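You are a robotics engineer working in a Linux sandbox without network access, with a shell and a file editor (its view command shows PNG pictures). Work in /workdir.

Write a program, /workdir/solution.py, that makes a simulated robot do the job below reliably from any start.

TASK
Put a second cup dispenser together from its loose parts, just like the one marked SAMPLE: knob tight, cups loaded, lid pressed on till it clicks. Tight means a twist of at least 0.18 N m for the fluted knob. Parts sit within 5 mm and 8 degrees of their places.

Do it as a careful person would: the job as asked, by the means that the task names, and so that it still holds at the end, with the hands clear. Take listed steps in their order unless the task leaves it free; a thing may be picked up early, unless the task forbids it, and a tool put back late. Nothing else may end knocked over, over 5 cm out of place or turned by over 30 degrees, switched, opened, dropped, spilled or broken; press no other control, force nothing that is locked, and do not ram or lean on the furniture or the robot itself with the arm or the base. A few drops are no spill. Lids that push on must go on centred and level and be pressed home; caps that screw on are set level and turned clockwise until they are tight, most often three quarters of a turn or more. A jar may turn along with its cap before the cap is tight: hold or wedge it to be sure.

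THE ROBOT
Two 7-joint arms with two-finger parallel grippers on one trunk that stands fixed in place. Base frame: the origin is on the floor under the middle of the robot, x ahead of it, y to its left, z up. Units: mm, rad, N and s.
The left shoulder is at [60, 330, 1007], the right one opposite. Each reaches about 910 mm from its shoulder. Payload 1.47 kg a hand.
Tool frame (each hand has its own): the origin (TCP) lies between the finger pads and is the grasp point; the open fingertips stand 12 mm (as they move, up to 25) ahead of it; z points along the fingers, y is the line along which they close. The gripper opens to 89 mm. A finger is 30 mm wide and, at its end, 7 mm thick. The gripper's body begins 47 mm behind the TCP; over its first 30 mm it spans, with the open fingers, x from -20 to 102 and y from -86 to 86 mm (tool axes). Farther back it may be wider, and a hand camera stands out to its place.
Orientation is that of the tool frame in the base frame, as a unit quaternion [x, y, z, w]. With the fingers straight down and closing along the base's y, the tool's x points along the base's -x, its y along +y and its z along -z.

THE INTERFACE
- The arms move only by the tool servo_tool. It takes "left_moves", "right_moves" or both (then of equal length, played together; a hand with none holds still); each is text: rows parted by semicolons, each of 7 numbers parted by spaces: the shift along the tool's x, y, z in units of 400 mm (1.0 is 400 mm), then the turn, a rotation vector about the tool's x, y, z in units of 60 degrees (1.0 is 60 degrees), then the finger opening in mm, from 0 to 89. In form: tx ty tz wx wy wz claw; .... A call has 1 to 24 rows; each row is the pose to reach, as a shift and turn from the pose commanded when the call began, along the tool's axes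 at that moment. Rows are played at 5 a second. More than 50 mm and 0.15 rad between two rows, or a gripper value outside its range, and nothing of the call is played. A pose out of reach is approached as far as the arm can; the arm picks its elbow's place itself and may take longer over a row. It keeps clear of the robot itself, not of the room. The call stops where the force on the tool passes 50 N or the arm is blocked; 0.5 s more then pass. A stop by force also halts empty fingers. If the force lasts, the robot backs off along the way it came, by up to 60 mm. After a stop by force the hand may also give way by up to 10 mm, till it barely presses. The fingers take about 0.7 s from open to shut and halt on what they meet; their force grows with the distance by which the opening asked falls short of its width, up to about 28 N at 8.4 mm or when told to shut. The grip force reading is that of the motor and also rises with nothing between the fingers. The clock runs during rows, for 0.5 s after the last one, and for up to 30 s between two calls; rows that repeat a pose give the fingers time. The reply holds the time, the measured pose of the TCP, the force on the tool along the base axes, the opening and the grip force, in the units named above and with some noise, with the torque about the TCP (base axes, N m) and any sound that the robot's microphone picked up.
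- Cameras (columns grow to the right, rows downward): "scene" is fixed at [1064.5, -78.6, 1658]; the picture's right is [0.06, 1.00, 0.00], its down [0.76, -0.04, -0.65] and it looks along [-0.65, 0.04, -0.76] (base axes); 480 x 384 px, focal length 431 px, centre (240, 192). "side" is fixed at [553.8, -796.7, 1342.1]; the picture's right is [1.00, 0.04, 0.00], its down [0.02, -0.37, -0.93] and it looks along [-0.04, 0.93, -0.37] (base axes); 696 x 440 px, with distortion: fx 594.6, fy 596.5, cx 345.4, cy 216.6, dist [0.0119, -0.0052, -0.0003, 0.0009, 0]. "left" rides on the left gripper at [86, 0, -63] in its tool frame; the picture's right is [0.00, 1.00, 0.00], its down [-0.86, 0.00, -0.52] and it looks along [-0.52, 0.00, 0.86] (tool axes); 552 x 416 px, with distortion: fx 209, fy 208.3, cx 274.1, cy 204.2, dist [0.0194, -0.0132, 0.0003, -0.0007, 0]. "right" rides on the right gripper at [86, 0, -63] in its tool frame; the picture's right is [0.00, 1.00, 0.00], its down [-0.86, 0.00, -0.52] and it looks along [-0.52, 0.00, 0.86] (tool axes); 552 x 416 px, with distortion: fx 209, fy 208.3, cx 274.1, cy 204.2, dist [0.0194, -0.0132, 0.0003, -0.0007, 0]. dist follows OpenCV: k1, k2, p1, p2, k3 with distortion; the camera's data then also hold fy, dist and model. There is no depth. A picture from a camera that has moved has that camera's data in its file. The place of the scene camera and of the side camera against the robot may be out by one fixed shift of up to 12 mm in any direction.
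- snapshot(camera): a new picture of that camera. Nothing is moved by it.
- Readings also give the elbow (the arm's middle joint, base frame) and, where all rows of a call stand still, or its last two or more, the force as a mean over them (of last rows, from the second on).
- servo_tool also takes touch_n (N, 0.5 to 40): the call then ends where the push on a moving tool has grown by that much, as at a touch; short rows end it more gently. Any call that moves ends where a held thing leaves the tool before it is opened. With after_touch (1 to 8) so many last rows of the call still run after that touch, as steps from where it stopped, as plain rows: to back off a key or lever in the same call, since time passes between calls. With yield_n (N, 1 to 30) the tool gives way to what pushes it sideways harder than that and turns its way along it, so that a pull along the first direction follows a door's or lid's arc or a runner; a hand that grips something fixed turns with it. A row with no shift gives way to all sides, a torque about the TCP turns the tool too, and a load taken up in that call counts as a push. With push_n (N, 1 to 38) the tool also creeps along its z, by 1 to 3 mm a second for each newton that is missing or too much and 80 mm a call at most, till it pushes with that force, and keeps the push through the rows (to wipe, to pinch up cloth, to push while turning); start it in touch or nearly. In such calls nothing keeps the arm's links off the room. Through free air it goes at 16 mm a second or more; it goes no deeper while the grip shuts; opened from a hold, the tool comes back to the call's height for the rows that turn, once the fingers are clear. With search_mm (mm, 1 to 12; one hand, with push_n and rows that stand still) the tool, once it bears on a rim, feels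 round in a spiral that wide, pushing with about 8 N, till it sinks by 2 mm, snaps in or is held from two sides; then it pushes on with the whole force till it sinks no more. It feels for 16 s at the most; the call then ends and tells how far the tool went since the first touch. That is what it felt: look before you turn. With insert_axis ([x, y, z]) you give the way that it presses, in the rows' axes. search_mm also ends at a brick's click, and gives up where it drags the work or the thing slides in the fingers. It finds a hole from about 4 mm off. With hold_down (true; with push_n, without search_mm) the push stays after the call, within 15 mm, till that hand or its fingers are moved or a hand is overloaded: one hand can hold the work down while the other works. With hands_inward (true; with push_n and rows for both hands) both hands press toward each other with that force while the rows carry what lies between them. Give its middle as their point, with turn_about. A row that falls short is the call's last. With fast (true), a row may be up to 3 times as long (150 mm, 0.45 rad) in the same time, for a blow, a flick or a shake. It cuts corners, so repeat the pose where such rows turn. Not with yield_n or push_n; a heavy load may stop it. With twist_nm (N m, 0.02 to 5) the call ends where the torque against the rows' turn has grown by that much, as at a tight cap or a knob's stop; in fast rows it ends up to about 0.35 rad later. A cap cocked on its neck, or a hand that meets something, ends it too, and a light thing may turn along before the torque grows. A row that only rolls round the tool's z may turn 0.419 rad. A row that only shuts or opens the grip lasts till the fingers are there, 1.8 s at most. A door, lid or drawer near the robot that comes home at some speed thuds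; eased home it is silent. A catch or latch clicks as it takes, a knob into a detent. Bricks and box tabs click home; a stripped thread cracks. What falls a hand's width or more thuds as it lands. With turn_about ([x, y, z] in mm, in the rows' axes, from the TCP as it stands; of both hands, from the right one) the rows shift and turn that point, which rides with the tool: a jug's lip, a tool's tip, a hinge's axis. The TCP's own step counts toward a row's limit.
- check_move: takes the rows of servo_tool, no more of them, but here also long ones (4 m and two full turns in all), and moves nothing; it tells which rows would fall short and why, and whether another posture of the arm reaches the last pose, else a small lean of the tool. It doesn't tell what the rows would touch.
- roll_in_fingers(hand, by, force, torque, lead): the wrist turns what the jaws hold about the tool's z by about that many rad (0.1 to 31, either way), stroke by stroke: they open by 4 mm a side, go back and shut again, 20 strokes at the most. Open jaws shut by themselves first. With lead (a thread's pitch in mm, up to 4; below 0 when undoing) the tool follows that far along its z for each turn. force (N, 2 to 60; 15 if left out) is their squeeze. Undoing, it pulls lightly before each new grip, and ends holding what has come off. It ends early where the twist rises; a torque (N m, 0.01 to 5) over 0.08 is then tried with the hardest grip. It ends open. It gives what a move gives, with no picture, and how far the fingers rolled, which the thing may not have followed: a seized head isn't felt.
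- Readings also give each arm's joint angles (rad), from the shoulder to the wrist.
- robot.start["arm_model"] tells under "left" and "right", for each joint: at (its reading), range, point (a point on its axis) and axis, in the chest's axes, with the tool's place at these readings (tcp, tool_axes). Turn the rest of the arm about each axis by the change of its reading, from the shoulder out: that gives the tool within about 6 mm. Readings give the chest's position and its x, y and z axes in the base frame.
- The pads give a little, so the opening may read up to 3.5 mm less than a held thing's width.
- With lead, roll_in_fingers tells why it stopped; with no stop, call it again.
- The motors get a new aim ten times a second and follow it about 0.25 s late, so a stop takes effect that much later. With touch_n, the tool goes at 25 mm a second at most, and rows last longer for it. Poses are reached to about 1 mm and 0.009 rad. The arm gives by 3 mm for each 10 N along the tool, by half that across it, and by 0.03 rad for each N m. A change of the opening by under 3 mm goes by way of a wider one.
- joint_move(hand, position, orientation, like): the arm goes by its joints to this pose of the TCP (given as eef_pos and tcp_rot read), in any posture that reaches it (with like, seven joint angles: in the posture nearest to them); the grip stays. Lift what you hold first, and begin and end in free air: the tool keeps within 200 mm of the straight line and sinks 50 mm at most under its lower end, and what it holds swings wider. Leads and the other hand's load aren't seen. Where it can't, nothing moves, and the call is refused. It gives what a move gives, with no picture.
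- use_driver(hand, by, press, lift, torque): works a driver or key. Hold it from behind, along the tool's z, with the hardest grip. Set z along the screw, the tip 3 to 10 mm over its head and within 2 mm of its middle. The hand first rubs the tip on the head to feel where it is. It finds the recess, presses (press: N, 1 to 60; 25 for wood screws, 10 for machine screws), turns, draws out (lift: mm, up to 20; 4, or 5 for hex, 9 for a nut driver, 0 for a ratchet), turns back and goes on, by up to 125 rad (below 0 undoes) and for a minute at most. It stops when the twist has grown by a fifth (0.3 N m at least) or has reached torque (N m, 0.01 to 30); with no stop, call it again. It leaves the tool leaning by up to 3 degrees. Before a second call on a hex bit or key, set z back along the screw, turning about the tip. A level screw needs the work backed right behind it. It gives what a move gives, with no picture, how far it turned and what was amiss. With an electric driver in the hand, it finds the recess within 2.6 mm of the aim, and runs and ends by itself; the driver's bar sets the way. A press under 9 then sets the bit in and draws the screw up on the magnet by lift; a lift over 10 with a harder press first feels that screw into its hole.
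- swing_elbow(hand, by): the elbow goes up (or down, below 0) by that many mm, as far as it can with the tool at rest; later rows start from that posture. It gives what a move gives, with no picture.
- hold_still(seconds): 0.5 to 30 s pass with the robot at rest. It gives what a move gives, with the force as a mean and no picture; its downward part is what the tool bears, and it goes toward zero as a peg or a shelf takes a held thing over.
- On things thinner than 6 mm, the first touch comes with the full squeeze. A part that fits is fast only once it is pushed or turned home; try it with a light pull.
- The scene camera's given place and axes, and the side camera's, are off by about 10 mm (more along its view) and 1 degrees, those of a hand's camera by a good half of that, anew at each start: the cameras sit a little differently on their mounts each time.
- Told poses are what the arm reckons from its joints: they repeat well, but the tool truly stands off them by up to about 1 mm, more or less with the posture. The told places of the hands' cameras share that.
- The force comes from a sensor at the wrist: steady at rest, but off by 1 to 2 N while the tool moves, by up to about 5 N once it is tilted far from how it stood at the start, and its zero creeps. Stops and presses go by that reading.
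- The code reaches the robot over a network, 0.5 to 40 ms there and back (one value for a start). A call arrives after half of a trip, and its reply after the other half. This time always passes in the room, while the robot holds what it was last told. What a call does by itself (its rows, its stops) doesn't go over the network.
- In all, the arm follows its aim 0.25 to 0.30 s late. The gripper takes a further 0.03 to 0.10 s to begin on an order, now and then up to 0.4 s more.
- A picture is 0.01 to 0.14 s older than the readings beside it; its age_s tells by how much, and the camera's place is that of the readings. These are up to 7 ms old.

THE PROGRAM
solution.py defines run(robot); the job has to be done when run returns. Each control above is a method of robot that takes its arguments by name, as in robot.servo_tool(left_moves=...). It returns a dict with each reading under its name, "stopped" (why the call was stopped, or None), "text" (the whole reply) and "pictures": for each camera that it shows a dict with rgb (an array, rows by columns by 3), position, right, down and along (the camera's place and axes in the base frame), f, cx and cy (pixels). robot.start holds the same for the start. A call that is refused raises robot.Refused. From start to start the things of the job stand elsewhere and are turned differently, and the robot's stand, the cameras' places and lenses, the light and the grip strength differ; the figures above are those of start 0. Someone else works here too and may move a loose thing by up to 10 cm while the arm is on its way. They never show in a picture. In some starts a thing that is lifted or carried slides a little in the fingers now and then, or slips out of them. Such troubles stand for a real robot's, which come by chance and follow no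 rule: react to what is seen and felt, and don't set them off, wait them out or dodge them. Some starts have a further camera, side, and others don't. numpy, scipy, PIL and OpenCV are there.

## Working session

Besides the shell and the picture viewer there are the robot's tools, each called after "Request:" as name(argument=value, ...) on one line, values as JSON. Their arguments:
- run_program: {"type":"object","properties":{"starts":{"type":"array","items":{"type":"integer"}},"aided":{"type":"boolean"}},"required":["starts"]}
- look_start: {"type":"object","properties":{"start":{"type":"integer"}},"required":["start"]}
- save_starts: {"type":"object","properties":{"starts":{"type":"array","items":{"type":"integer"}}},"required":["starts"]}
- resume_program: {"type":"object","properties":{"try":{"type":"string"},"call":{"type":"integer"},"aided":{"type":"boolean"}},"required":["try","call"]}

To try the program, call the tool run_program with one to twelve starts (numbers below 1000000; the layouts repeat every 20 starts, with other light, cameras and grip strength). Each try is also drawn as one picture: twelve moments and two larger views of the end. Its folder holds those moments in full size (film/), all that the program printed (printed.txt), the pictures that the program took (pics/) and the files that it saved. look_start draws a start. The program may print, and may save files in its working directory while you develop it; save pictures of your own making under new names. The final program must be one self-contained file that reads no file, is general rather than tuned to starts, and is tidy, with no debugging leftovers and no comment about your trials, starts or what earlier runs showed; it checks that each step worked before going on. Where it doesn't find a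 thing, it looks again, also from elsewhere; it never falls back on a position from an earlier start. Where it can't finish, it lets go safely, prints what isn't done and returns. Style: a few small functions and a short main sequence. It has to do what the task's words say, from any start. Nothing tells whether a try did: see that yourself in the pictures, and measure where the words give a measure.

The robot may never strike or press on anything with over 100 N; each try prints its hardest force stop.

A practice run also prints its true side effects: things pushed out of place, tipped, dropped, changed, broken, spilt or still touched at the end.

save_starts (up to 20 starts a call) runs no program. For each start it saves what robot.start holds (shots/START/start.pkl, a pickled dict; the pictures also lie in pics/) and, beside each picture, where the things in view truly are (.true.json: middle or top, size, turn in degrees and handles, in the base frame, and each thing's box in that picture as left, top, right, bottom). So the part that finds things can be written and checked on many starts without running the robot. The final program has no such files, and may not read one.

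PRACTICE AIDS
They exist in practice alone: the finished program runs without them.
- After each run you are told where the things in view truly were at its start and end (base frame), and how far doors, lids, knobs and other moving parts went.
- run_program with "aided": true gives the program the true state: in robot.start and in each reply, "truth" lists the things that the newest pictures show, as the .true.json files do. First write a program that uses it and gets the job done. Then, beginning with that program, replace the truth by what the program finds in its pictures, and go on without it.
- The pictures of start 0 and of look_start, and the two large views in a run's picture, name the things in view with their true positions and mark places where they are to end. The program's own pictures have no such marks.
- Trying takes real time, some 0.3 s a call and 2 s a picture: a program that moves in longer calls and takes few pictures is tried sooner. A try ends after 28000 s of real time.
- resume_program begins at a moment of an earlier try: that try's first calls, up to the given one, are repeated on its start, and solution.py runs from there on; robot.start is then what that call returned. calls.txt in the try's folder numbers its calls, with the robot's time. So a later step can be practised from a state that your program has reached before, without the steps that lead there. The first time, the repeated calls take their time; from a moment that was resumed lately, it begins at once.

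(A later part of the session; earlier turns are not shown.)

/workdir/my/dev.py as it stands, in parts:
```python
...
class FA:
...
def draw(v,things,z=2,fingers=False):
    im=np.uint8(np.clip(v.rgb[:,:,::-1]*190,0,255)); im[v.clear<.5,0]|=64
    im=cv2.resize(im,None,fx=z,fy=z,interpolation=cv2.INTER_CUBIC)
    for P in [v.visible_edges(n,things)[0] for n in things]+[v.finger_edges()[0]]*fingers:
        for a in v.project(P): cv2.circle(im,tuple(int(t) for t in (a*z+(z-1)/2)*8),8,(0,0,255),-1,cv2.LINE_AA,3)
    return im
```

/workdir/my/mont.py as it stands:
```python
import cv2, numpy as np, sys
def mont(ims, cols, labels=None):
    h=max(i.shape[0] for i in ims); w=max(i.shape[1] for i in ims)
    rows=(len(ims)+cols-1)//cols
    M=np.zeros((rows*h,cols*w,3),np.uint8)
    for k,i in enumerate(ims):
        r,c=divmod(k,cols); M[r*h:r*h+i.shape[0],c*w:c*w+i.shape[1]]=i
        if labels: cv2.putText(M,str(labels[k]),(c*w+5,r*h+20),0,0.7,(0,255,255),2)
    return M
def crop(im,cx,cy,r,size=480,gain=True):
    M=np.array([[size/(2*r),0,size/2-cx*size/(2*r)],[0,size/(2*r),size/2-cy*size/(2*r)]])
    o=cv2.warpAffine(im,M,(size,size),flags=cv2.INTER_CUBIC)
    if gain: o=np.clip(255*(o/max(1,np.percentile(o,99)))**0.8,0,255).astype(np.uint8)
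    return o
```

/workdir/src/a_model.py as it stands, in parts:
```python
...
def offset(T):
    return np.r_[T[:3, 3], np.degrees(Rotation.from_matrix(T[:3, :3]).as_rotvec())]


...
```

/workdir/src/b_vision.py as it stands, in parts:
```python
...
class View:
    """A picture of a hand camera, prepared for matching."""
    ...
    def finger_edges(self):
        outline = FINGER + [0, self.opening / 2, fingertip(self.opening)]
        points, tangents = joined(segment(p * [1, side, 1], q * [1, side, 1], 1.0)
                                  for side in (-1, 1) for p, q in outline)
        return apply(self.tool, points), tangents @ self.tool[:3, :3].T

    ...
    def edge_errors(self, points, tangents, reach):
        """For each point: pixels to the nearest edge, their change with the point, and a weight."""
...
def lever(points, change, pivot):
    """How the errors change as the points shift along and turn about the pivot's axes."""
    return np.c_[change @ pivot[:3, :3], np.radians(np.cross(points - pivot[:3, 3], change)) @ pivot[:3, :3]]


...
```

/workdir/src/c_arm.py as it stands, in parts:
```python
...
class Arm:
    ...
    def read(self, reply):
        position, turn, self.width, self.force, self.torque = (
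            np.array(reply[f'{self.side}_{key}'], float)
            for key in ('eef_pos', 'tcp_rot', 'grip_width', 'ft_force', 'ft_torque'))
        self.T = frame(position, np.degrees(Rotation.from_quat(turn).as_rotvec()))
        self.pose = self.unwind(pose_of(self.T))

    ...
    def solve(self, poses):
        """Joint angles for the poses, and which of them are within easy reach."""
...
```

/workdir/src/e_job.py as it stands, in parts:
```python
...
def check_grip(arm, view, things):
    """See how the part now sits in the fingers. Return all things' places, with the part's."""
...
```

```bash
cd /workdir && awk '$1<=80 || $1>=196' runs/012_start43/dev.txt | grep ' t=' | cut -c1-200
```

```text
  1    6       l t=4.3 n=18 [ 419.9  189.9 1250.   -90.1   29.9] F [-0.6, -0.5, -0.1] Tz 0.03 w 88.8   
  3   13       l t=8.0 n=15 [ 450.   150.4 1249.9   -0.1   29.8] F [-0.3, -0.3, -0.2] Tz 0.01 w 88.8   
  5   19       l t=10.7 n=10 [ 248.7  399.  1271.2    0.     0.5] F [-0.1, -0.3, 0.0] Tz 0.0 w 88.8   
  6   23       r t=15.0 n=18 [ 420.1 -190.2 1249.7   90.    30.2] F [-0.1, 0.1, 0.4] Tz -0.06 w 88.8   
  8   31       r t=18.9 n=16 [ 449.8 -150.3 1250.3    0.1   30. ] F [-0.1, -0.1, 0.9] Tz -0.02 w 88.8   
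 10   35       r t=21.5 n=10 [ 249.9 -399.3 1270.1   -0.2    0.1] F [0.4, 0.0, 0.3] Tz -0.01 w 88.8   
 11  115       r t=55.9 n=19 [427.7 -34.5 991.3  30.1   9.9] F [-0.2, 0.0, 0.5] Tz -0.02 w 82.1   
 13  118       r t=57.2 n=3 [429.7 -36.9 955.2  30.1   9.9] F [-0.1, -0.3, 0.5] Tz -0.02 w 82.1   
 14  119       r t=58.9 n=6 [429.8 -37.1 930.5  30.1  10.4] F [0.1, 0.1, 0.3] Tz -0.02 w 82.1 {'touch_n': 6}  
 15  120       r t=59.8 n=2 [429.5 -35.8 930.5  30.1   9.7] F [0.3, -0.2, 0.1] Tz -0.02 w 82.1   
 16  122       r t=61.5 n=1 [429.4 -35.8 930.5  29.7   9.8] F [0.1, -0.1, 0.2] Tz -0.02 w 58.5   
 17  125       r t=62.8 n=4 [429.4 -35.8 990.8  29.7   9.7] F [0.2, -0.1, -0.1] Tz -0.01 w 58.5   
 18  127       r t=64.3 n=4 [481.5 -11.8 978.6  30.2   9.8] F [0.1, -0.3, 0.0] Tz -0.01 w 58.5   
 20  132       r t=66.8 n=4 [519.1  11.2 962.4  30.3  10.2] F [0.0, 0.0, -0.2] Tz -0.02 w 58.5   
 22  136       r t=68.2 n=2 [519.9  10.5 955.8  30.3  10.2] F [0.0, 0.1, -0.1] Tz -0.02 w 58.5   
 23  138       r t=69.6 n=5 [519.8  10.8 946.7  30.3  10.3] F [0.1, -0.2, 0.9] Tz -0.01 w 58.5 {'touch_n': 6} stopped in row 4 (right hand): the force on the tool changed by as much as was asked; the 
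 24  139       r t=70.6 n=1 [519.8  10.8 946.6  30.3  10.3] F [0.1, -0.2, 0.5] Tz -0.01 w 72.5   
 25  140       r t=71.9 n=4 [ 519.4   11.4 1006.6   30.3   10.2] F [0.4, -0.5, 0.1] Tz -0.01 w 72.5   
 27  151       r t=79.8 n=20 [ 251.6 -401.7 1269.8    0.2   -0.3] F [0.1, -0.1, 0.5] Tz -0.01 w 72.5   
 28  155       l t=84.9 n=21 [ 612.4  108.8 1109.7  -75.8   -0.2] F [-0.6, -0.3, 0.4] Tz -0.01 w 45.9   
 30  158       l t=86.2 n=2 [ 612.2  107.6 1094.   -75.2    0.1] F [0.0, -0.4, 0.2] Tz -0.01 w 46.2   
 31  161       l t=89.5 n=14 [ 611.9  108.1 1030.5  -75.2    0.1] F [-0.3, -0.2, 0.3] Tz -0.01 w 46.2 {'touch_n': 6}  
 32  163       l t=90.5 n=2 [ 611.9  108.2 1029.6  -75.7    0.1] F [-0.4, -0.4, 0.1] Tz 0.0 w 45.9   
 33  165       l t=91.6 n=1 [ 611.8  107.8 1029.7  -75.7   -0.4] F [-0.6, -0.6, 0.2] Tz 0.0 w 21.8   
 34  168       l t=93.4 n=6 [ 611.8  108.6 1110.9  -75.7    0.1] F [-0.2, -0.8, -2.0] Tz -0.02 w 21.8   
 35  171       l t=95.5 n=7 [ 540.6   94.7 1118.1  -44.9   -0.2] F [-0.3, -0.2, -2.1] Tz -0.01 w 21.8   
 37  178       l t=98.0 n=4 [ 571.7   62.1 1101.9  -44.5   -0. ] F [-0.4, -0.2, -2.1] Tz -0.01 w 21.8   
 39  183       l t=99.7 n=2 [ 572.1   62.4 1095.8  -45.     0. ] F [-0.2, -0.8, -2.1] Tz -0.01 w 21.8   
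 40  184       l t=100.7 n=2 [ 570.8   63.  1095.   -45.     0. ] F [-0.3, -0.3, -1.8] Tz -0.02 w 21.8   
 41  192       l t=104.2 n=15 [ 570.4   63.2 1045.4  -45.     0. ] F [-0.5, -0.4, -0.4] Tz 0.0 w 21.8 {'touch_n': 6} stopped in row 15 (left hand): the force on the tool changed by as much as was aske
 42  193       l t=105.2 n=1 [ 570.4   63.2 1045.4  -45.     0. ] F [-0.5, -0.1, -0.3] Tz 0.0 w 36.3   
 43  195       l t=106.9 n=6 [ 570.4   63.  1126.4  -45.     0. ] F [-0.1, -0.1, -0.1] Tz 0.0 w 36.3   
 45  209       l t=115.3 n=18 [ 250.1  399.9 1270.2    0.1   -0.1] F [-0.3, -0.1, -0.1] Tz -0.01 w 36.3   
 46  215       r t=120.5 n=21 [626.  -70.6 990.9  41.7  10.1] F [0.0, -0.1, 0.4] Tz -0.02 w 54.4   
 48  219       r t=122.2 n=3 [624.2 -72.7 958.1  41.7  10.1] F [0.9, -0.3, 0.4] Tz -0.01 w 54.4   
 49  222       r t=124.1 n=7 [624.6 -73.2 930.   41.8   9.8] F [0.4, -0.5, 0.6] Tz -0.01 w 54.4 {'touch_n': 6}  
 50  223       r t=125.0 n=2 [624.  -72.2 930.1  41.3  10.1] F [0.4, -0.4, 0.5] Tz -0.01 w 54.4   
 51  225       r t=126.2 n=1 [623.9 -72.3 930.   41.3  10. ] F [0.1, -0.7, 0.5] Tz -0.01 w 30.7   
 52  228       r t=127.5 n=4 [623.9 -72.2 990.1  41.3  10.1] F [0.3, -0.2, 0.0] Tz -0.02 w 30.7   
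 53  233       r t=130.1 n=9 [ 538.2   27.8 1135.    46.1    9.9] F [0.6, -0.6, -0.2] Tz 0.0 w 30.7   
 55  243       r t=132.9 n=4 [ 568.9   59.1 1116.4   45.1    9.9] F [0.1, -0.3, -0.5] Tz -0.02 w 30.7   
 57  248       r t=134.6 n=2 [ 569.    58.4 1110.3   44.6    9.2] F [0.5, -0.1, -0.2] Tz -0.02 w 30.3   
 58  255       r t=137.7 n=13 [ 569.2   59.3 1073.1   44.7    9.8] F [0.5, -0.2, 1.0] Tz -0.01 w 30.3 {'touch_n': 6} stopped in row 13 (right hand): the force on the tool changed by as much as was ask
 59  257       r t=138.8 n=1 [ 569.2   59.3 1073.1   44.7    9.8] F [0.4, -0.4, 0.3] Tz -0.01 w 44.0   
 60  259       r t=140.2 n=4 [ 568.9   59.  1133.3   44.7    9.8] F [-0.1, -0.3, 0.4] Tz -0.03 w 44.0   
 62  274       r t=149.2 n=19 [ 250.6 -399.5 1270.1    0.1   -0. ] F [0.4, -0.2, 0.1] Tz -0.02 w 44.0   
 63  280       l t=154.7 n=23 [655.2 -25.3 990.4  14.9  10. ] F [-0.6, -0.7, 0.1] Tz 0.01 w 50.3   
 65  283       l t=156.1 n=3 [653.2 -25.  955.5  14.8  10.1] F [-0.2, -0.6, -0.3] Tz 0.01 w 50.3   
 66  284       l t=157.0 n=2 [653.4 -26.6 954.6  15.3  10. ] F [-0.3, 0.1, 0.0] Tz -0.02 w 50.3   
 67  286       l t=158.7 n=6 [653.6 -26.  929.8  14.9  10. ] F [-0.5, -0.5, 0.4] Tz 0.0 w 50.3 {'touch_n': 6}  
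 68  288       l t=159.7 n=2 [653.6 -26.  929.7  15.4   9.9] F [-0.5, -0.7, 0.1] Tz 0.0 w 50.3   
 69  289       l t=160.8 n=1 [653.7 -26.1 929.7  15.4   9.9] F [-0.3, -0.6, 0.1] Tz 0.0 w 28.5   
 70  291       l t=162.1 n=4 [654.3 -25.8 990.3  15.3  10. ] F [0.0, -0.2, -0.4] Tz 0.0 w 28.5   
 71  298       l t=165.6 n=13 [ 530.6   39.2 1134.5   29.8   10. ] F [0.0, -0.5, 0.0] Tz 0.0 w 28.5   
 73  305       l t=168.4 n=4 [ 569.5   61.8 1120.    30.3   10. ] F [-0.5, -0.2, -0.2] Tz 0.0 w 28.5   
 75  309       l t=169.8 n=2 [ 568.3   61.5 1112.4   29.8   10. ] F [-0.3, -0.2, 0.4] Tz -0.01 w 28.5   
 76  312       l t=171.3 n=5 [ 568.5   61.2 1102.4   29.8   10. ] F [0.0, -0.7, 5.1] Tz 0.01 w 28.5 {'touch_n': 6}  
 77  314       l t=172.4 n=3 [ 568.5   61.3 1102.4   29.7   10.1] F [0.0, -0.9, 5.1] Tz 0.01 w 28.5   
 78  321       l t=175.4 n=12 [ 570.    64.9 1102.4  -59.9   10.2] F [-0.6, -0.4, 4.4] Tz 0.03 w 28.5 {'twist_nm': 0.12}  
 79  324       l t=176.7 n=1 [ 570.    65.  1102.4  -59.9   10.2] F [-0.8, -0.7, 0.3] Tz 0.01 w 42.5   
 80  325       l t=178.5 n=6 [ 567.9   60.9 1098.4   29.6   10.1] F [-0.3, -0.6, 0.2] Tz 0.0 w 42.5 {'fast': True}  
196  698       l t=369.3 n=1 [ 568.8   61.  1097.5   29.6    9.9] F [-0.6, -0.1, 0.4] Tz 0.0 w 28.5   
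197  700       l t=370.4 n=3 [ 568.8   61.  1097.5   29.5    9.9] F [-0.7, -0.2, 2.6] Tz -0.01 w 28.5   
198  702       l t=371.5 n=12 [ 568.2   61.6 1097.3   19.6   10.5] F [0.6, -0.1, 1.0] Tz -0.11 w 28.5 {'twist_nm': 0.12} stopped in row 3 (left hand): the torque grew by the amount asked; the commande
199  704       l t=372.6 n=3 [ 568.5   61.8 1097.3   17.1   10.1] F [0.9, -0.6, 0.9] Tz 0.11 w 28.5   
200  706       l t=373.8 n=3 [ 568.3   61.9 1097.3   13.7   10.1] F [1.2, -0.6, 2.3] Tz 0.17 w 28.5   
201  707       l t=374.9 n=3 [ 568.2   62.  1097.2   10.5   10.2] F [1.4, 0.2, 4.2] Tz 0.17 w 28.5   
202  709       l t=376.0 n=3 [ 568.3   62.1 1097.2    7.8    9.8] F [-0.5, -0.2, 3.8] Tz 0.15 w 28.5   
203  711       l t=377.2 n=3 [ 567.9   62.  1097.     4.7   10.1] F [-0.1, -0.2, 4.7] Tz 0.14 w 28.1   
204  713       l t=378.3 n=3 [ 567.2   62.4 1096.9    1.5   10.2] F [0.2, -0.6, 3.8] Tz 0.1 w 28.1   
205  715       l t=379.4 n=3 [ 567.9   62.6 1097.    -1.3    9.9] F [-1.5, 0.6, 4.4] Tz 0.08 w 27.8   
206  716       l t=380.6 n=3 [ 568.5   62.6 1096.6   -4.5   10.1] F [-1.7, 0.4, 5.1] Tz 0.06 w 27.8   
207  718       l t=381.7 n=3 [ 568.2   62.9 1096.5   -7.5   10.2] F [-1.7, 0.1, 4.2] Tz 0.03 w 27.4   
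208  721       l t=382.9 n=3 [ 568.3   63.2 1096.6  -10.4    9.9] F [-0.2, -0.7, 4.0] Tz 0.01 w 26.3   
209  723       l t=384.0 n=3 [ 568.7   63.  1096.6  -12.9   10. ] F [-0.9, -0.2, 4.3] Tz 0.19 w 26.3   
210  725       l t=385.1 n=3 [ 568.4   63.3 1096.6  -16.3   10.1] F [0.8, -1.3, 2.8] Tz 0.22 w 26.3   
211  727       l t=386.2 n=3 [ 568.3   63.5 1096.6  -19.3   10.2] F [0.7, -1.3, 2.9] Tz 0.24 w 25.9   
212  729       l t=387.4 n=3 [ 568.3   63.5 1096.5  -22.2   10.1] F [0.9, -1.3, 2.7] Tz 0.3 w 26.3   
213  731       l t=388.3 n=1 [ 568.1   63.7 1095.4  -22.7    9.7] F [-0.5, -0.2, 0.1] Tz 0.0 w 40.3   
214  732       l t=389.7 n=4 [ 567.6   63.9 1156.1  -22.8    9.7] F [-0.3, -0.2, 0.0] Tz -0.01 w 40.3   
216  741       l t=396.3 n=16 [ 249.7  400.3 1269.2   -0.1    0. ] F [-0.6, -0.2, -0.1] Tz -0.02 w 40.3   
217  746       r t=401.7 n=23 [ 382.1  169.9 1002.4   60.    19.9] F [0.2, -0.5, -0.2] Tz -0.04 w 88.8   
219  749       r t=403.0 n=3 [384.  170.5 968.3  60.   20. ] F [0.5, -0.6, 0.2] Tz -0.02 w 88.8   
220  751       r t=405.0 n=7 [384.  170.2 941.8  60.   19.9] F [0.0, -0.7, 0.0] Tz -0.06 w 88.8 {'touch_n': 6}  
221  752       r t=405.9 n=2 [383.7 170.3 943.2  60.   20. ] F [0.2, -0.7, 0.0] Tz -0.05 w 88.8   
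222  755       r t=407.6 n=1 [383.7 170.3 943.3  60.   20. ] F [0.2, -0.7, -0.1] Tz -0.04 w 68.5   
223  757       r t=408.9 n=4 [ 383.   170.  1003.6   59.9   20.2] F [0.5, -1.0, -0.1] Tz -0.01 w 68.5   
224  761       r t=411.8 n=11 [ 485.   -23.1 1130.4   45.    20. ] F [-0.5, -0.7, 0.1] Tz -0.06 w 68.5   
226  768       r t=415.2 n=4 [ 518.1    9.6 1115.9   44.5   20.2] F [0.4, -0.9, -0.5] Tz 0.0 w 68.5   
228  773       r t=417.4 n=2 [ 517.9    9.4 1110.1   44.4   19.6] F [0.2, -0.6, -0.1] Tz -0.04 w 68.5   
229  778       r t=419.8 n=9 [ 518.     9.6 1086.2   44.5   19.9] F [0.0, -0.7, 0.5] Tz -0.04 w 68.5 {'touch_n': 6} stopped in row 9 (right hand): the force on the tool changed by as much as was asked
230  781       r t=421.0 n=1 [ 518.     9.7 1086.2   44.5   19.9] F [0.1, -0.6, 0.3] Tz -0.04 w 81.0   
231  782       r t=422.3 n=4 [ 518.4    9.6 1146.1   44.5   19.9] F [0.0, -0.4, 0.0] Tz -0.06 w 81.0   
233  791       r t=429.0 n=14 [ 692.3   63.  1030.5   44.8   19.8] F [0.0, -0.4, -0.2] Tz -0.05 w 81.0   
235  794       r t=430.3 n=3 [ 690.4   60.3 1006.9   45.    20.1] F [0.1, -0.7, 0.0] Tz -0.04 w 81.0   
236  795       r t=431.3 n=2 [ 691.3   60.6 1007.8   45.    20.1] F [0.3, -0.4, -0.1] Tz -0.04 w 81.0   
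237  797       r t=433.6 n=9 [690.8  60.8 970.7  45.2  20. ] F [0.3, -0.5, 0.3] Tz -0.03 w 81.0 {'touch_n': 6}  
238  798       r t=434.5 n=2 [691.1  60.7 969.9  44.8  19.8] F [0.3, -0.4, -0.3] Tz -0.05 w 81.0   
239  800       r t=436.4 n=1 [691.3  60.4 969.8  44.8  19.8] F [0.2, -0.4, -0.1] Tz -0.04 w 59.2   
240  802       r t=437.7 n=4 [ 690.4   60.4 1030.4   44.8   20. ] F [-0.1, -0.6, -0.1] Tz -0.05 w 59.2   
241  808       r t=441.4 n=15 [ 485.3  -23.1 1174.    44.8   19.8] F [0.3, -0.7, 0.0] Tz -0.03 w 59.2   
243  814       r t=444.7 n=4 [ 517.2    8.8 1159.3   44.4   20.1] F [0.1, -0.7, -0.4] Tz -0.04 w 59.2   
245  819       r t=446.6 n=2 [ 517.9    7.7 1152.3   44.4   20.1] F [0.4, -0.7, -0.2] Tz -0.02 w 59.2   
246  823       r t=448.7 n=8 [ 517.8    8.2 1134.5   44.4   20.1] F [0.4, -0.6, 0.7] Tz -0.05 w 59.2 {'touch_n': 6} stopped in row 8 (right hand): the force on the tool changed by as much as was asked
247  824       r t=449.7 n=1 [ 517.8    8.2 1134.5   44.4   20.1] F [0.4, -0.5, 0.5] Tz -0.04 w 72.5   
248  826       r t=451.0 n=4 [ 517.5    8.1 1194.6   44.4   20.1] F [0.7, -0.8, 0.1] Tz -0.01 w 72.5   
250  834       r t=456.8 n=12 [ 728.  -192.9 1098.8   15.2   30. ] F [0.4, -0.3, 0.0] Tz -0.04 w 74.4   
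252  837       r t=458.1 n=3 [ 725.8 -193.7 1070.4   15.2   30.1] F [0.3, -0.6, 0.5] Tz -0.02 w 74.4   
253  838       r t=460.2 n=8 [ 726.6 -193.6 1038.7   14.9   30. ] F [0.0, -0.8, 0.2] Tz -0.01 w 74.4 {'touch_n': 6}  
254  839       r t=461.1 n=2 [ 726.6 -193.6 1039.1   14.9   30. ] F [0.3, -0.4, 0.3] Tz -0.03 w 74.4   
255  841       r t=462.8 n=1 [ 726.1 -193.7 1040.    14.7   30.1] F [0.4, -0.2, 2.4] Tz -0.04 w 49.6   
256  843       r t=464.1 n=4 [ 726.6 -193.6 1099.8   14.7   29.9] F [0.3, -0.6, -0.2] Tz -0.02 w 49.6   
257  848       r t=468.1 n=16 [ 476.   -16.  1306.3   29.8   29.9] F [0.5, -0.7, -0.3] Tz -0.03 w 49.6   
259  854       r t=470.9 n=4 [ 516.2    7.5 1290.6   29.9   30. ] F [0.4, -0.3, -0.3] Tz -0.05 w 49.6   
261  858       r t=472.5 n=2 [ 517.1    7.6 1282.7   29.8   30. ] F [0.0, -0.8, 0.0] Tz -0.02 w 49.6   
262  863       r t=476.1 n=15 [ 517.2    7.5 1223.6   29.3   30. ] F [0.3, -0.7, -0.2] Tz -0.01 w 49.6 {'touch_n': 6}  
263  869       r t=479.6 n=15 [ 517.     7.7 1168.5   29.9   30. ] F [0.5, -0.4, 0.0] Tz -0.04 w 49.6 {'touch_n': 6}  
264  871       r t=480.5 n=1 [ 517.     7.7 1168.6   29.9   30. ] F [0.5, -0.4, 0.4] Tz -0.03 w 63.6   
265  872       r t=481.9 n=4 [ 517.     7.2 1228.7   29.9   30. ] F [0.3, -0.8, 0.2] Tz -0.01 w 63.6   
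267  881       r t=487.6 n=16 [ 249.5 -400.3 1269.7    0.1    0.3] F [0.5, -0.6, 0.3] Tz -0.03 w 63.6   
268  884       l t=491.7 n=17 [ 338.8   87.6 1003.3  -45.    20. ] F [-0.4, 0.1, 0.3] Tz 0.0 w 44.4   
270  887       l t=492.9 n=3 [338.2  87.7 968.  -44.9  20.1] F [-0.6, -0.1, 0.3] Tz 0.01 w 44.4   
271  889       l t=494.7 n=6 [338.6  89.  943.2 -45.   20. ] F [-0.3, -0.5, 0.2] Tz 0.01 w 44.4 {'touch_n': 6}  
272  890       l t=495.6 n=2 [339.2  87.8 943.8 -45.   20. ] F [-0.1, -0.4, 0.1] Tz 0.01 w 44.4   
273  891       l t=496.5 n=2 [338.   87.4 942.6 -45.   20. ] F [-0.7, -0.5, 0.0] Tz 0.02 w 44.4   
274  892       l t=497.7 n=1 [338.1  88.4 942.5 -45.   20. ] F [-0.6, 0.1, -0.2] Tz 0.01 w 0.0   
275  897       l t=502.2 n=19 [ 248.5  398.9 1269.9   -0.2   -0.1] F [-0.3, -0.5, -0.1] Tz 0.0 w 0.0   
276  902       l t=506.3 n=17 [ 370.9  260.9 1251.2  -89.8   30. ] F [-0.4, 0.0, 0.1] Tz 0.01 w 88.8   
278  908       l t=510.2 n=16 [ 400.3  220.1 1250.4   -0.1   29.9] F [-0.8, -0.1, 0.4] Tz 0.0 w 88.8   
280  914       l t=512.5 n=8 [ 249.2  399.4 1270.4    0.     0.3] F [-0.9, -0.2, 0.1] Tz -0.01 w 88.8   
281  919       r t=516.6 n=17 [ 371.1 -259.5 1249.9   90.    29.9] F [0.4, -0.2, 0.6] Tz -0.03 w 88.8   
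283  926       r t=520.5 n=16 [ 400.4 -220.6 1250.5   -0.2   30.1] F [0.0, -0.7, 0.4] Tz 0.01 w 88.8   
285  930       r t=522.8 n=8 [ 249.4 -400.2 1270.1    0.3    0.2] F [0.1, -0.3, 0.1] Tz -0.04 w 88.8   
286  947       r t=533.2 n=20 [431.1  78.2 999.6  30.1  19.8] F [0.2, -0.5, 0.2] Tz -0.04 w 44.8   
288  951       r t=534.5 n=3 [431.7  79.6 967.4  29.9  19.7] F [0.5, -0.5, 0.4] Tz -0.03 w 44.8   
289  953       r t=536.3 n=6 [431.6  78.9 943.8  29.9  20.2] F [0.4, -0.5, 0.3] Tz -0.03 w 44.8 {'touch_n': 6}  
290  954       r t=537.2 n=2 [431.2  80.  943.2  30.1  20.2] F [0.5, -0.6, 0.2] Tz -0.02 w 44.8   
291  956       r t=538.3 n=1 [431.4  80.3 944.5  30.   20.3] F [0.7, -0.1, 2.6] Tz -0.03 w 21.5   
292  959       r t=539.7 n=4 [ 431.7   79.7 1003.6   29.9   20.1] F [0.0, -0.3, 0.2] Tz -0.05 w 21.5   
293  964       r t=542.4 n=10 [ 476.6  -13.4 1210.2   29.9   20. ] F [0.3, -0.5, -0.3] Tz -0.04 w 21.5   
295  971       r t=545.3 n=4 [ 514.9    8.6 1193.6   30.5   19.9] F [0.4, -0.4, -0.3] Tz -0.04 w 21.5   
296  973       r t=546.2 n=2 [ 513.7    8.1 1196.3   29.9   20. ] F [0.2, -0.4, 0.3] Tz -0.03 w 21.5   
298  977       r t=547.7 n=2 [ 514.     7.3 1187.3   30.5   19.8] F [0.1, -0.6, 0.0] Tz -0.04 w 21.5   
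299  981       r t=549.2 n=5 [ 514.1    7.4 1177.6   30.5   20.2] F [-0.3, -0.5, 3.8] Tz -0.01 w 21.5 {'touch_n': 6}  
300  990       r t=551.4 n=8 [ 513.2    7.5 1176.    30.4   21.1] F [-2.5, -3.0, 17.8] Tz -0.03 w 21.5 {'push_n': 18}  snap
301  993       r t=552.3 n=2 [ 512.8    7.  1175.9   30.6   21.1] F [0.7, -0.3, 12.5] Tz -0.02 w 21.5   
302  997       r t=553.6 n=1 [ 513.1    6.6 1175.8   30.4   21.1] F [0.3, -0.4, 0.1] Tz -0.04 w 35.1   
303  999       r t=555.0 n=4 [ 514.4    7.2 1225.1   30.5   20.1] F [0.2, -0.6, 0.1] Tz -0.04 w 35.1   
305 1004       r t=557.1 n=1 [ 514.4    6.7 1225.2   30.5   19.6] F [0.3, -0.5, 0.0] Tz -0.04 w 49.2   
306 1009       r t=561.1 n=16 [ 248.  -399.  1269.1   -0.2    0.2] F [0.4, -0.4, -0.1] Tz -0.03 w 49.2   
```

```bash
cd /workdir && awk '$1>=76 && $1<=96' runs/012_start43/dev.txt | cut -c1-400; grep -m2 'stopped in' runs/012_start43/dev.txt; grep 'torque grew' runs/012_start43/dev.txt; cat >> my/dev.py <<'EOF'
def runlog(run):
    L=pickle.load(open(glob.glob(f'/workdir/runs/{run}*/log.pkl')[0],'rb'))
    for l in L: l['pic']['rgb']=cv2.imdecode(l['pic']['rgb'],-1)
    return {l['call']:l for l in L}
def view_of(l):
    a=FA(); a.T,a.width,a.mount,a.camera,a.held=l['T'],l['width'],l['mount'],l['camera'],l['held']; return View(a,l['pic'])
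EOF
cat > my/t20.py <<'EOF'
exec(open('my/dev.py').read())
L=runlog(sys.argv[1]); IM=[]
for c in map(int,sys.argv[2:]):
    l=L[c]; v=view_of(l); n,H=l['held']; a=draw(v,{n:v.tool@H},3,True); sc=check_grip(v.arm,v,l['things']); b=draw(v,{n:sc[n]},3)
    IM+=[x[3*60:3*380,3*130:3*420] for x in (a,b)]
cv2.imwrite('my/a.png',mont(IM,2))
EOF
python my/t20.py 012 54
```

```text
 76  312       l t=171.3 n=5 [ 568.5   61.2 1102.4   29.8   10. ] F [0.0, -0.7, 5.1] Tz 0.01 w 28.5 {'touch_n': 6}  
 77  314       l t=172.4 n=3 [ 568.5   61.3 1102.4   29.7   10.1] F [0.0, -0.9, 5.1] Tz 0.01 w 28.5   
 78  321       l t=175.4 n=12 [ 570.    64.9 1102.4  -59.9   10.2] F [-0.6, -0.4, 4.4] Tz 0.03 w 28.5 {'twist_nm': 0.12}  
 79  324       l t=176.7 n=1 [ 570.    65.  1102.4  -59.9   10.2] F [-0.8, -0.7, 0.3] Tz 0.01 w 42.5   
 80  325       l t=178.5 n=6 [ 567.9   60.9 1098.4   29.6   10.1] F [-0.3, -0.6, 0.2] Tz 0.0 w 42.5 {'fast': True}  
 81  329       l t=179.9 n=1 [ 567.9   60.9 1098.5   29.6   10.1] F [-0.4, -0.7, 0.0] Tz -0.01 w 28.5   
 82  331       l t=181.1 n=3 [ 568.5   60.9 1101.3   29.9    9.9] F [-0.3, -0.8, -2.9] Tz 0.0 w 28.5   
 83  338       l t=184.0 n=12 [ 569.7   65.2 1101.8  -60.5   10. ] F [-0.9, -0.5, -2.3] Tz 0.03 w 28.5 {'twist_nm': 0.12}  
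 84  339       l t=184.9 n=1 [ 569.8   65.7 1103.3  -60.4   10.1] F [-0.4, -0.2, 0.3] Tz 0.0 w 42.2   
 85  341       l t=186.7 n=6 [ 568.3   61.  1101.5   29.8   10.1] F [-0.9, -0.6, -0.1] Tz 0.0 w 42.2 {'fast': True}  
 86  343       l t=187.6 n=1 [ 568.2   61.  1101.7   30.    10. ] F [-0.7, 0.0, 0.1] Tz -0.02 w 28.5   
 87  345       l t=188.7 n=3 [ 568.2   61.  1101.7   29.4   10.2] F [-0.7, -0.1, -0.1] Tz -0.01 w 28.5   
 88  352       l t=191.7 n=12 [ 569.8   65.  1101.7  -60.1   10. ] F [-1.0, -0.3, 0.2] Tz 0.03 w 28.5 {'twist_nm': 0.12}  
 89  353       l t=192.6 n=1 [ 569.8   65.  1101.7  -60.1   10. ] F [-0.7, -0.5, 0.3] Tz 0.01 w 42.5   
 90  356       l t=194.3 n=6 [ 568.6   61.3 1102.    29.6   10. ] F [-0.7, -0.4, 0.0] Tz -0.01 w 42.5 {'fast': True}  
 91  358       l t=195.3 n=1 [ 568.6   61.2 1102.    29.6   10. ] F [-0.5, -0.8, 0.4] Tz 0.0 w 28.5   
 92  360       l t=196.4 n=3 [ 568.7   60.9 1102.    30.1   10. ] F [-0.3, -1.3, 0.4] Tz -0.02 w 28.5   
 93  367       l t=199.3 n=12 [ 568.9   65.  1101.8  -60.4    9.9] F [-0.5, -0.4, 0.2] Tz 0.01 w 28.5 {'twist_nm': 0.12}  
 94  369       l t=200.3 n=1 [ 569.    65.  1101.8  -60.4    9.9] F [-0.6, -0.5, -0.1] Tz 0.01 w 42.5   
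 95  371       l t=202.0 n=6 [ 569.1   61.7 1101.    29.7    9.7] F [-0.5, -0.8, 0.0] Tz 0.0 w 42.5 {'fast': True}  
 96  373       l t=203.4 n=1 [ 568.8   61.6 1101.3   29.7    9.8] F [-0.2, -0.6, 0.0] Tz 0.0 w 28.5   
 23  138       r t=69.6 n=5 [519.8  10.8 946.7  30.3  10.3] F [0.1, -0.2, 0.9] Tz -0.01 w 58.5 {'touch_n': 6} stopped in row 4 (right hand): the force on the tool changed by as much as was asked; the commanded pose now lies on the row's line, as far along as the tool got 
 41  192       l t=104.2 n=15 [ 570.4   63.2 1045.4  -45.     0. ] F [-0.5, -0.4, -0.4] Tz 0.0 w 21.8 {'touch_n': 6} stopped in row 15 (left hand): the force on the tool changed by as much as was asked; the commanded pose now lies on the row's line, as far along as the tool got 
198  702       l t=371.5 n=12 [ 568.2   61.6 1097.3   19.6   10.5] F [0.6, -0.1, 1.0] Tz -0.11 w 28.5 {'twist_nm': 0.12} stopped in row 3 (left hand): the torque grew by the amount asked; the commanded pose is now the measured one 
grip bracket [ 0.2  0.2 -0.7 -0.1] 67 [ 2.5 -0.1 -2.7  0.5] 97 SLID
```

View /workdir/my/a.png

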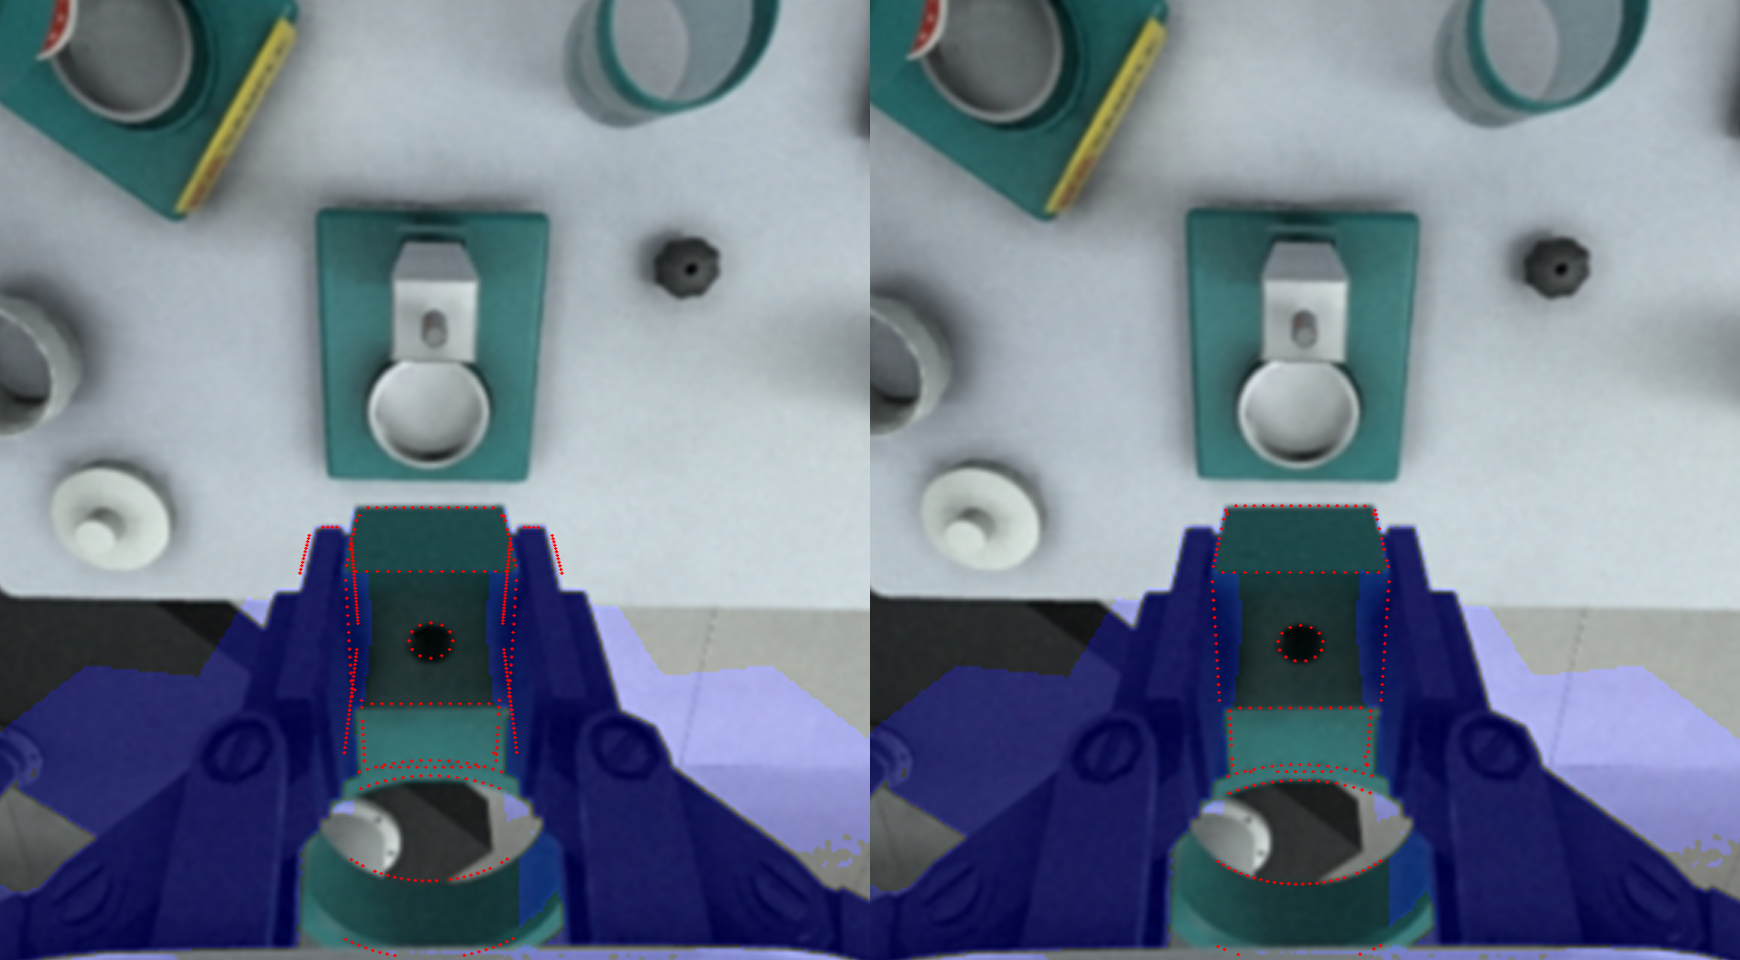

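```bash
cd /workdir && export OMP_NUM_THREADS=1 OPENBLAS_NUM_THREADS=1; python - <<'EOF'
import json,glob,collections
S=collections.defaultdict(set)
for f in glob.glob('shots/*/pics/000_scene.true.json'):
    for t in json.load(open(f))['things']:
        S[t['name']].add(str(t.get('size')))
for k,v in S.items():
    if len(v)<25: print(k,v)
print(json.load(open('shots/3/pics/000_scene.true.json'))['things'][3])
EOF
cat > my/t21.py <<'EOF'
# refit the mounts on a run's close views, part by part
exec(open('my/dev.py').read())
L=runlog(sys.argv[1])
for side in('left','right'):
    ls=[l for l in L.values() if l['cam']==side]; m=ls[-1]['mount']; print(side,'run',offset(m))
    for l in ls:
        l['mount']=m; v=view_of(l); 
        if l['held']: continue
        # fingers only: shift
        e,J,w=v.edge_errors(*v.finger_edges(),2); P=v.finger_edges()[0]
        A=-lever(P,J,v.camera)[:,:3]; s=np.zeros(3)
        for _ in range(8):
            W=w/(1+((e-A@s)/0.7)**2)**2; s=np.linalg.solve((A.T*W)@A+1e-3*np.eye(3),(A.T*W)@e)
        print('  ',l['call'],'w',l['width'],'finger shift',s)
EOF
python my/t21.py 012
```

```text
dispenser base {'[110.0, 140.0, 61.0]'}
drip dish {'[58.0, 58.0, 18.0]'}
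square column {'[22.0, 22.0, 162.0]'}
ring bracket {'[72.0, 123.0, 24.0]'}
collar {'[67.0, 67.0, 35.0]'}
clear tube {'[58.0, 58.0, 75.0]'}
cup stack {'[50.0, 50.0, 136.0]'}
fluted knob {'[28.0, 28.0, 17.0]'}
dispenser lid {'[66.0, 66.0, 30.0]'}
sample cup dispenser {'[110.0, 142.0, 262.0]'}
scanner power key {'None'}
scan key {'None'}
pocket scanner {'[48.0, 127.0, 24.0]'}
orange print paper cup {'[73.0, 73.0, 79.0]'}
coin print paper cup {'[73.0, 73.0, 79.0]'}
blank ticket holder {'None'}
gift bag cord {'None'}
flat gift bag {'[17.0, 249.0, 417.0]'}
{'name': 'ring bracket', 'centre': [591.0, -100.0, 912.0], 'size': [72.0, 123.0, 24.0], 'yaw': -48.0, 'tilt': 0, 'foot_top_z': [900.0, 924.0], 'box': [206, 249, 259, 285]}
left run [-4.8   9.51  1.92  0.41  0.01 -0.08]
   2 w 88.8 finger shift [-0.11 -0.36  0.57]
   4 w 88.8 finger shift [ 0.03 -0.01  0.06]
   29 w 45.9 finger shift [ 0.09 -0.33 -0.07]
   44 w 36.3 finger shift [ 0.06 -0.26 -0.86]
   64 w 50.3 finger shift [ 0.02 -0.2  -0.49]
   215 w 40.3 finger shift [ 0.03 -0.21 -0.5 ]
   269 w 44.4 finger shift [ 0.04 -0.22 -0.44]
   277 w 88.8 finger shift [-0.07 -0.11 -0.12]
   279 w 88.8 finger shift [ 0.02 -0.06 -0.38]
right run [ -0.32  -2.59 -12.41  -0.05   0.33  -0.04]
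   7 w 88.8 finger shift [-0.05  0.07 -0.1 ]
   9 w 88.8 finger shift [-0.01 -0.01 -0.05]
   12 w 82.1 finger shift [-0.02  0.05 -0.62]
   26 w 72.5 finger shift [-0.01 -0.11 -0.57]
   47 w 54.4 finger shift [ 0.   -0.19 -0.83]
   61 w 44.0 finger shift [ 0.03 -0.35 -1.4 ]
   218 w 88.8 finger shift [-0.09  0.11 -0.18]
   232 w 81.0 finger shift [-0.03 -0.01  0.19]
   234 w 81.0 finger shift [-0.04 -0.01  0.19]
   249 w 72.5 finger shift [-0.   -0.15 -0.83]
   251 w 74.4 finger shift [-0.02 -0.08 -0.71]
   266 w 63.6 finger shift [ 0.03 -0.14 -0.53]
   282 w 88.8 finger shift [-0.05  0.05 -0.51]
   284 w 88.8 finger shift [-0.    0.07 -0.41]
   287 w 44.8 finger shift [ 0.03 -0.14 -0.85]
   304 w 35.1 finger shift [-0.02 -0.19 -0.76]
```

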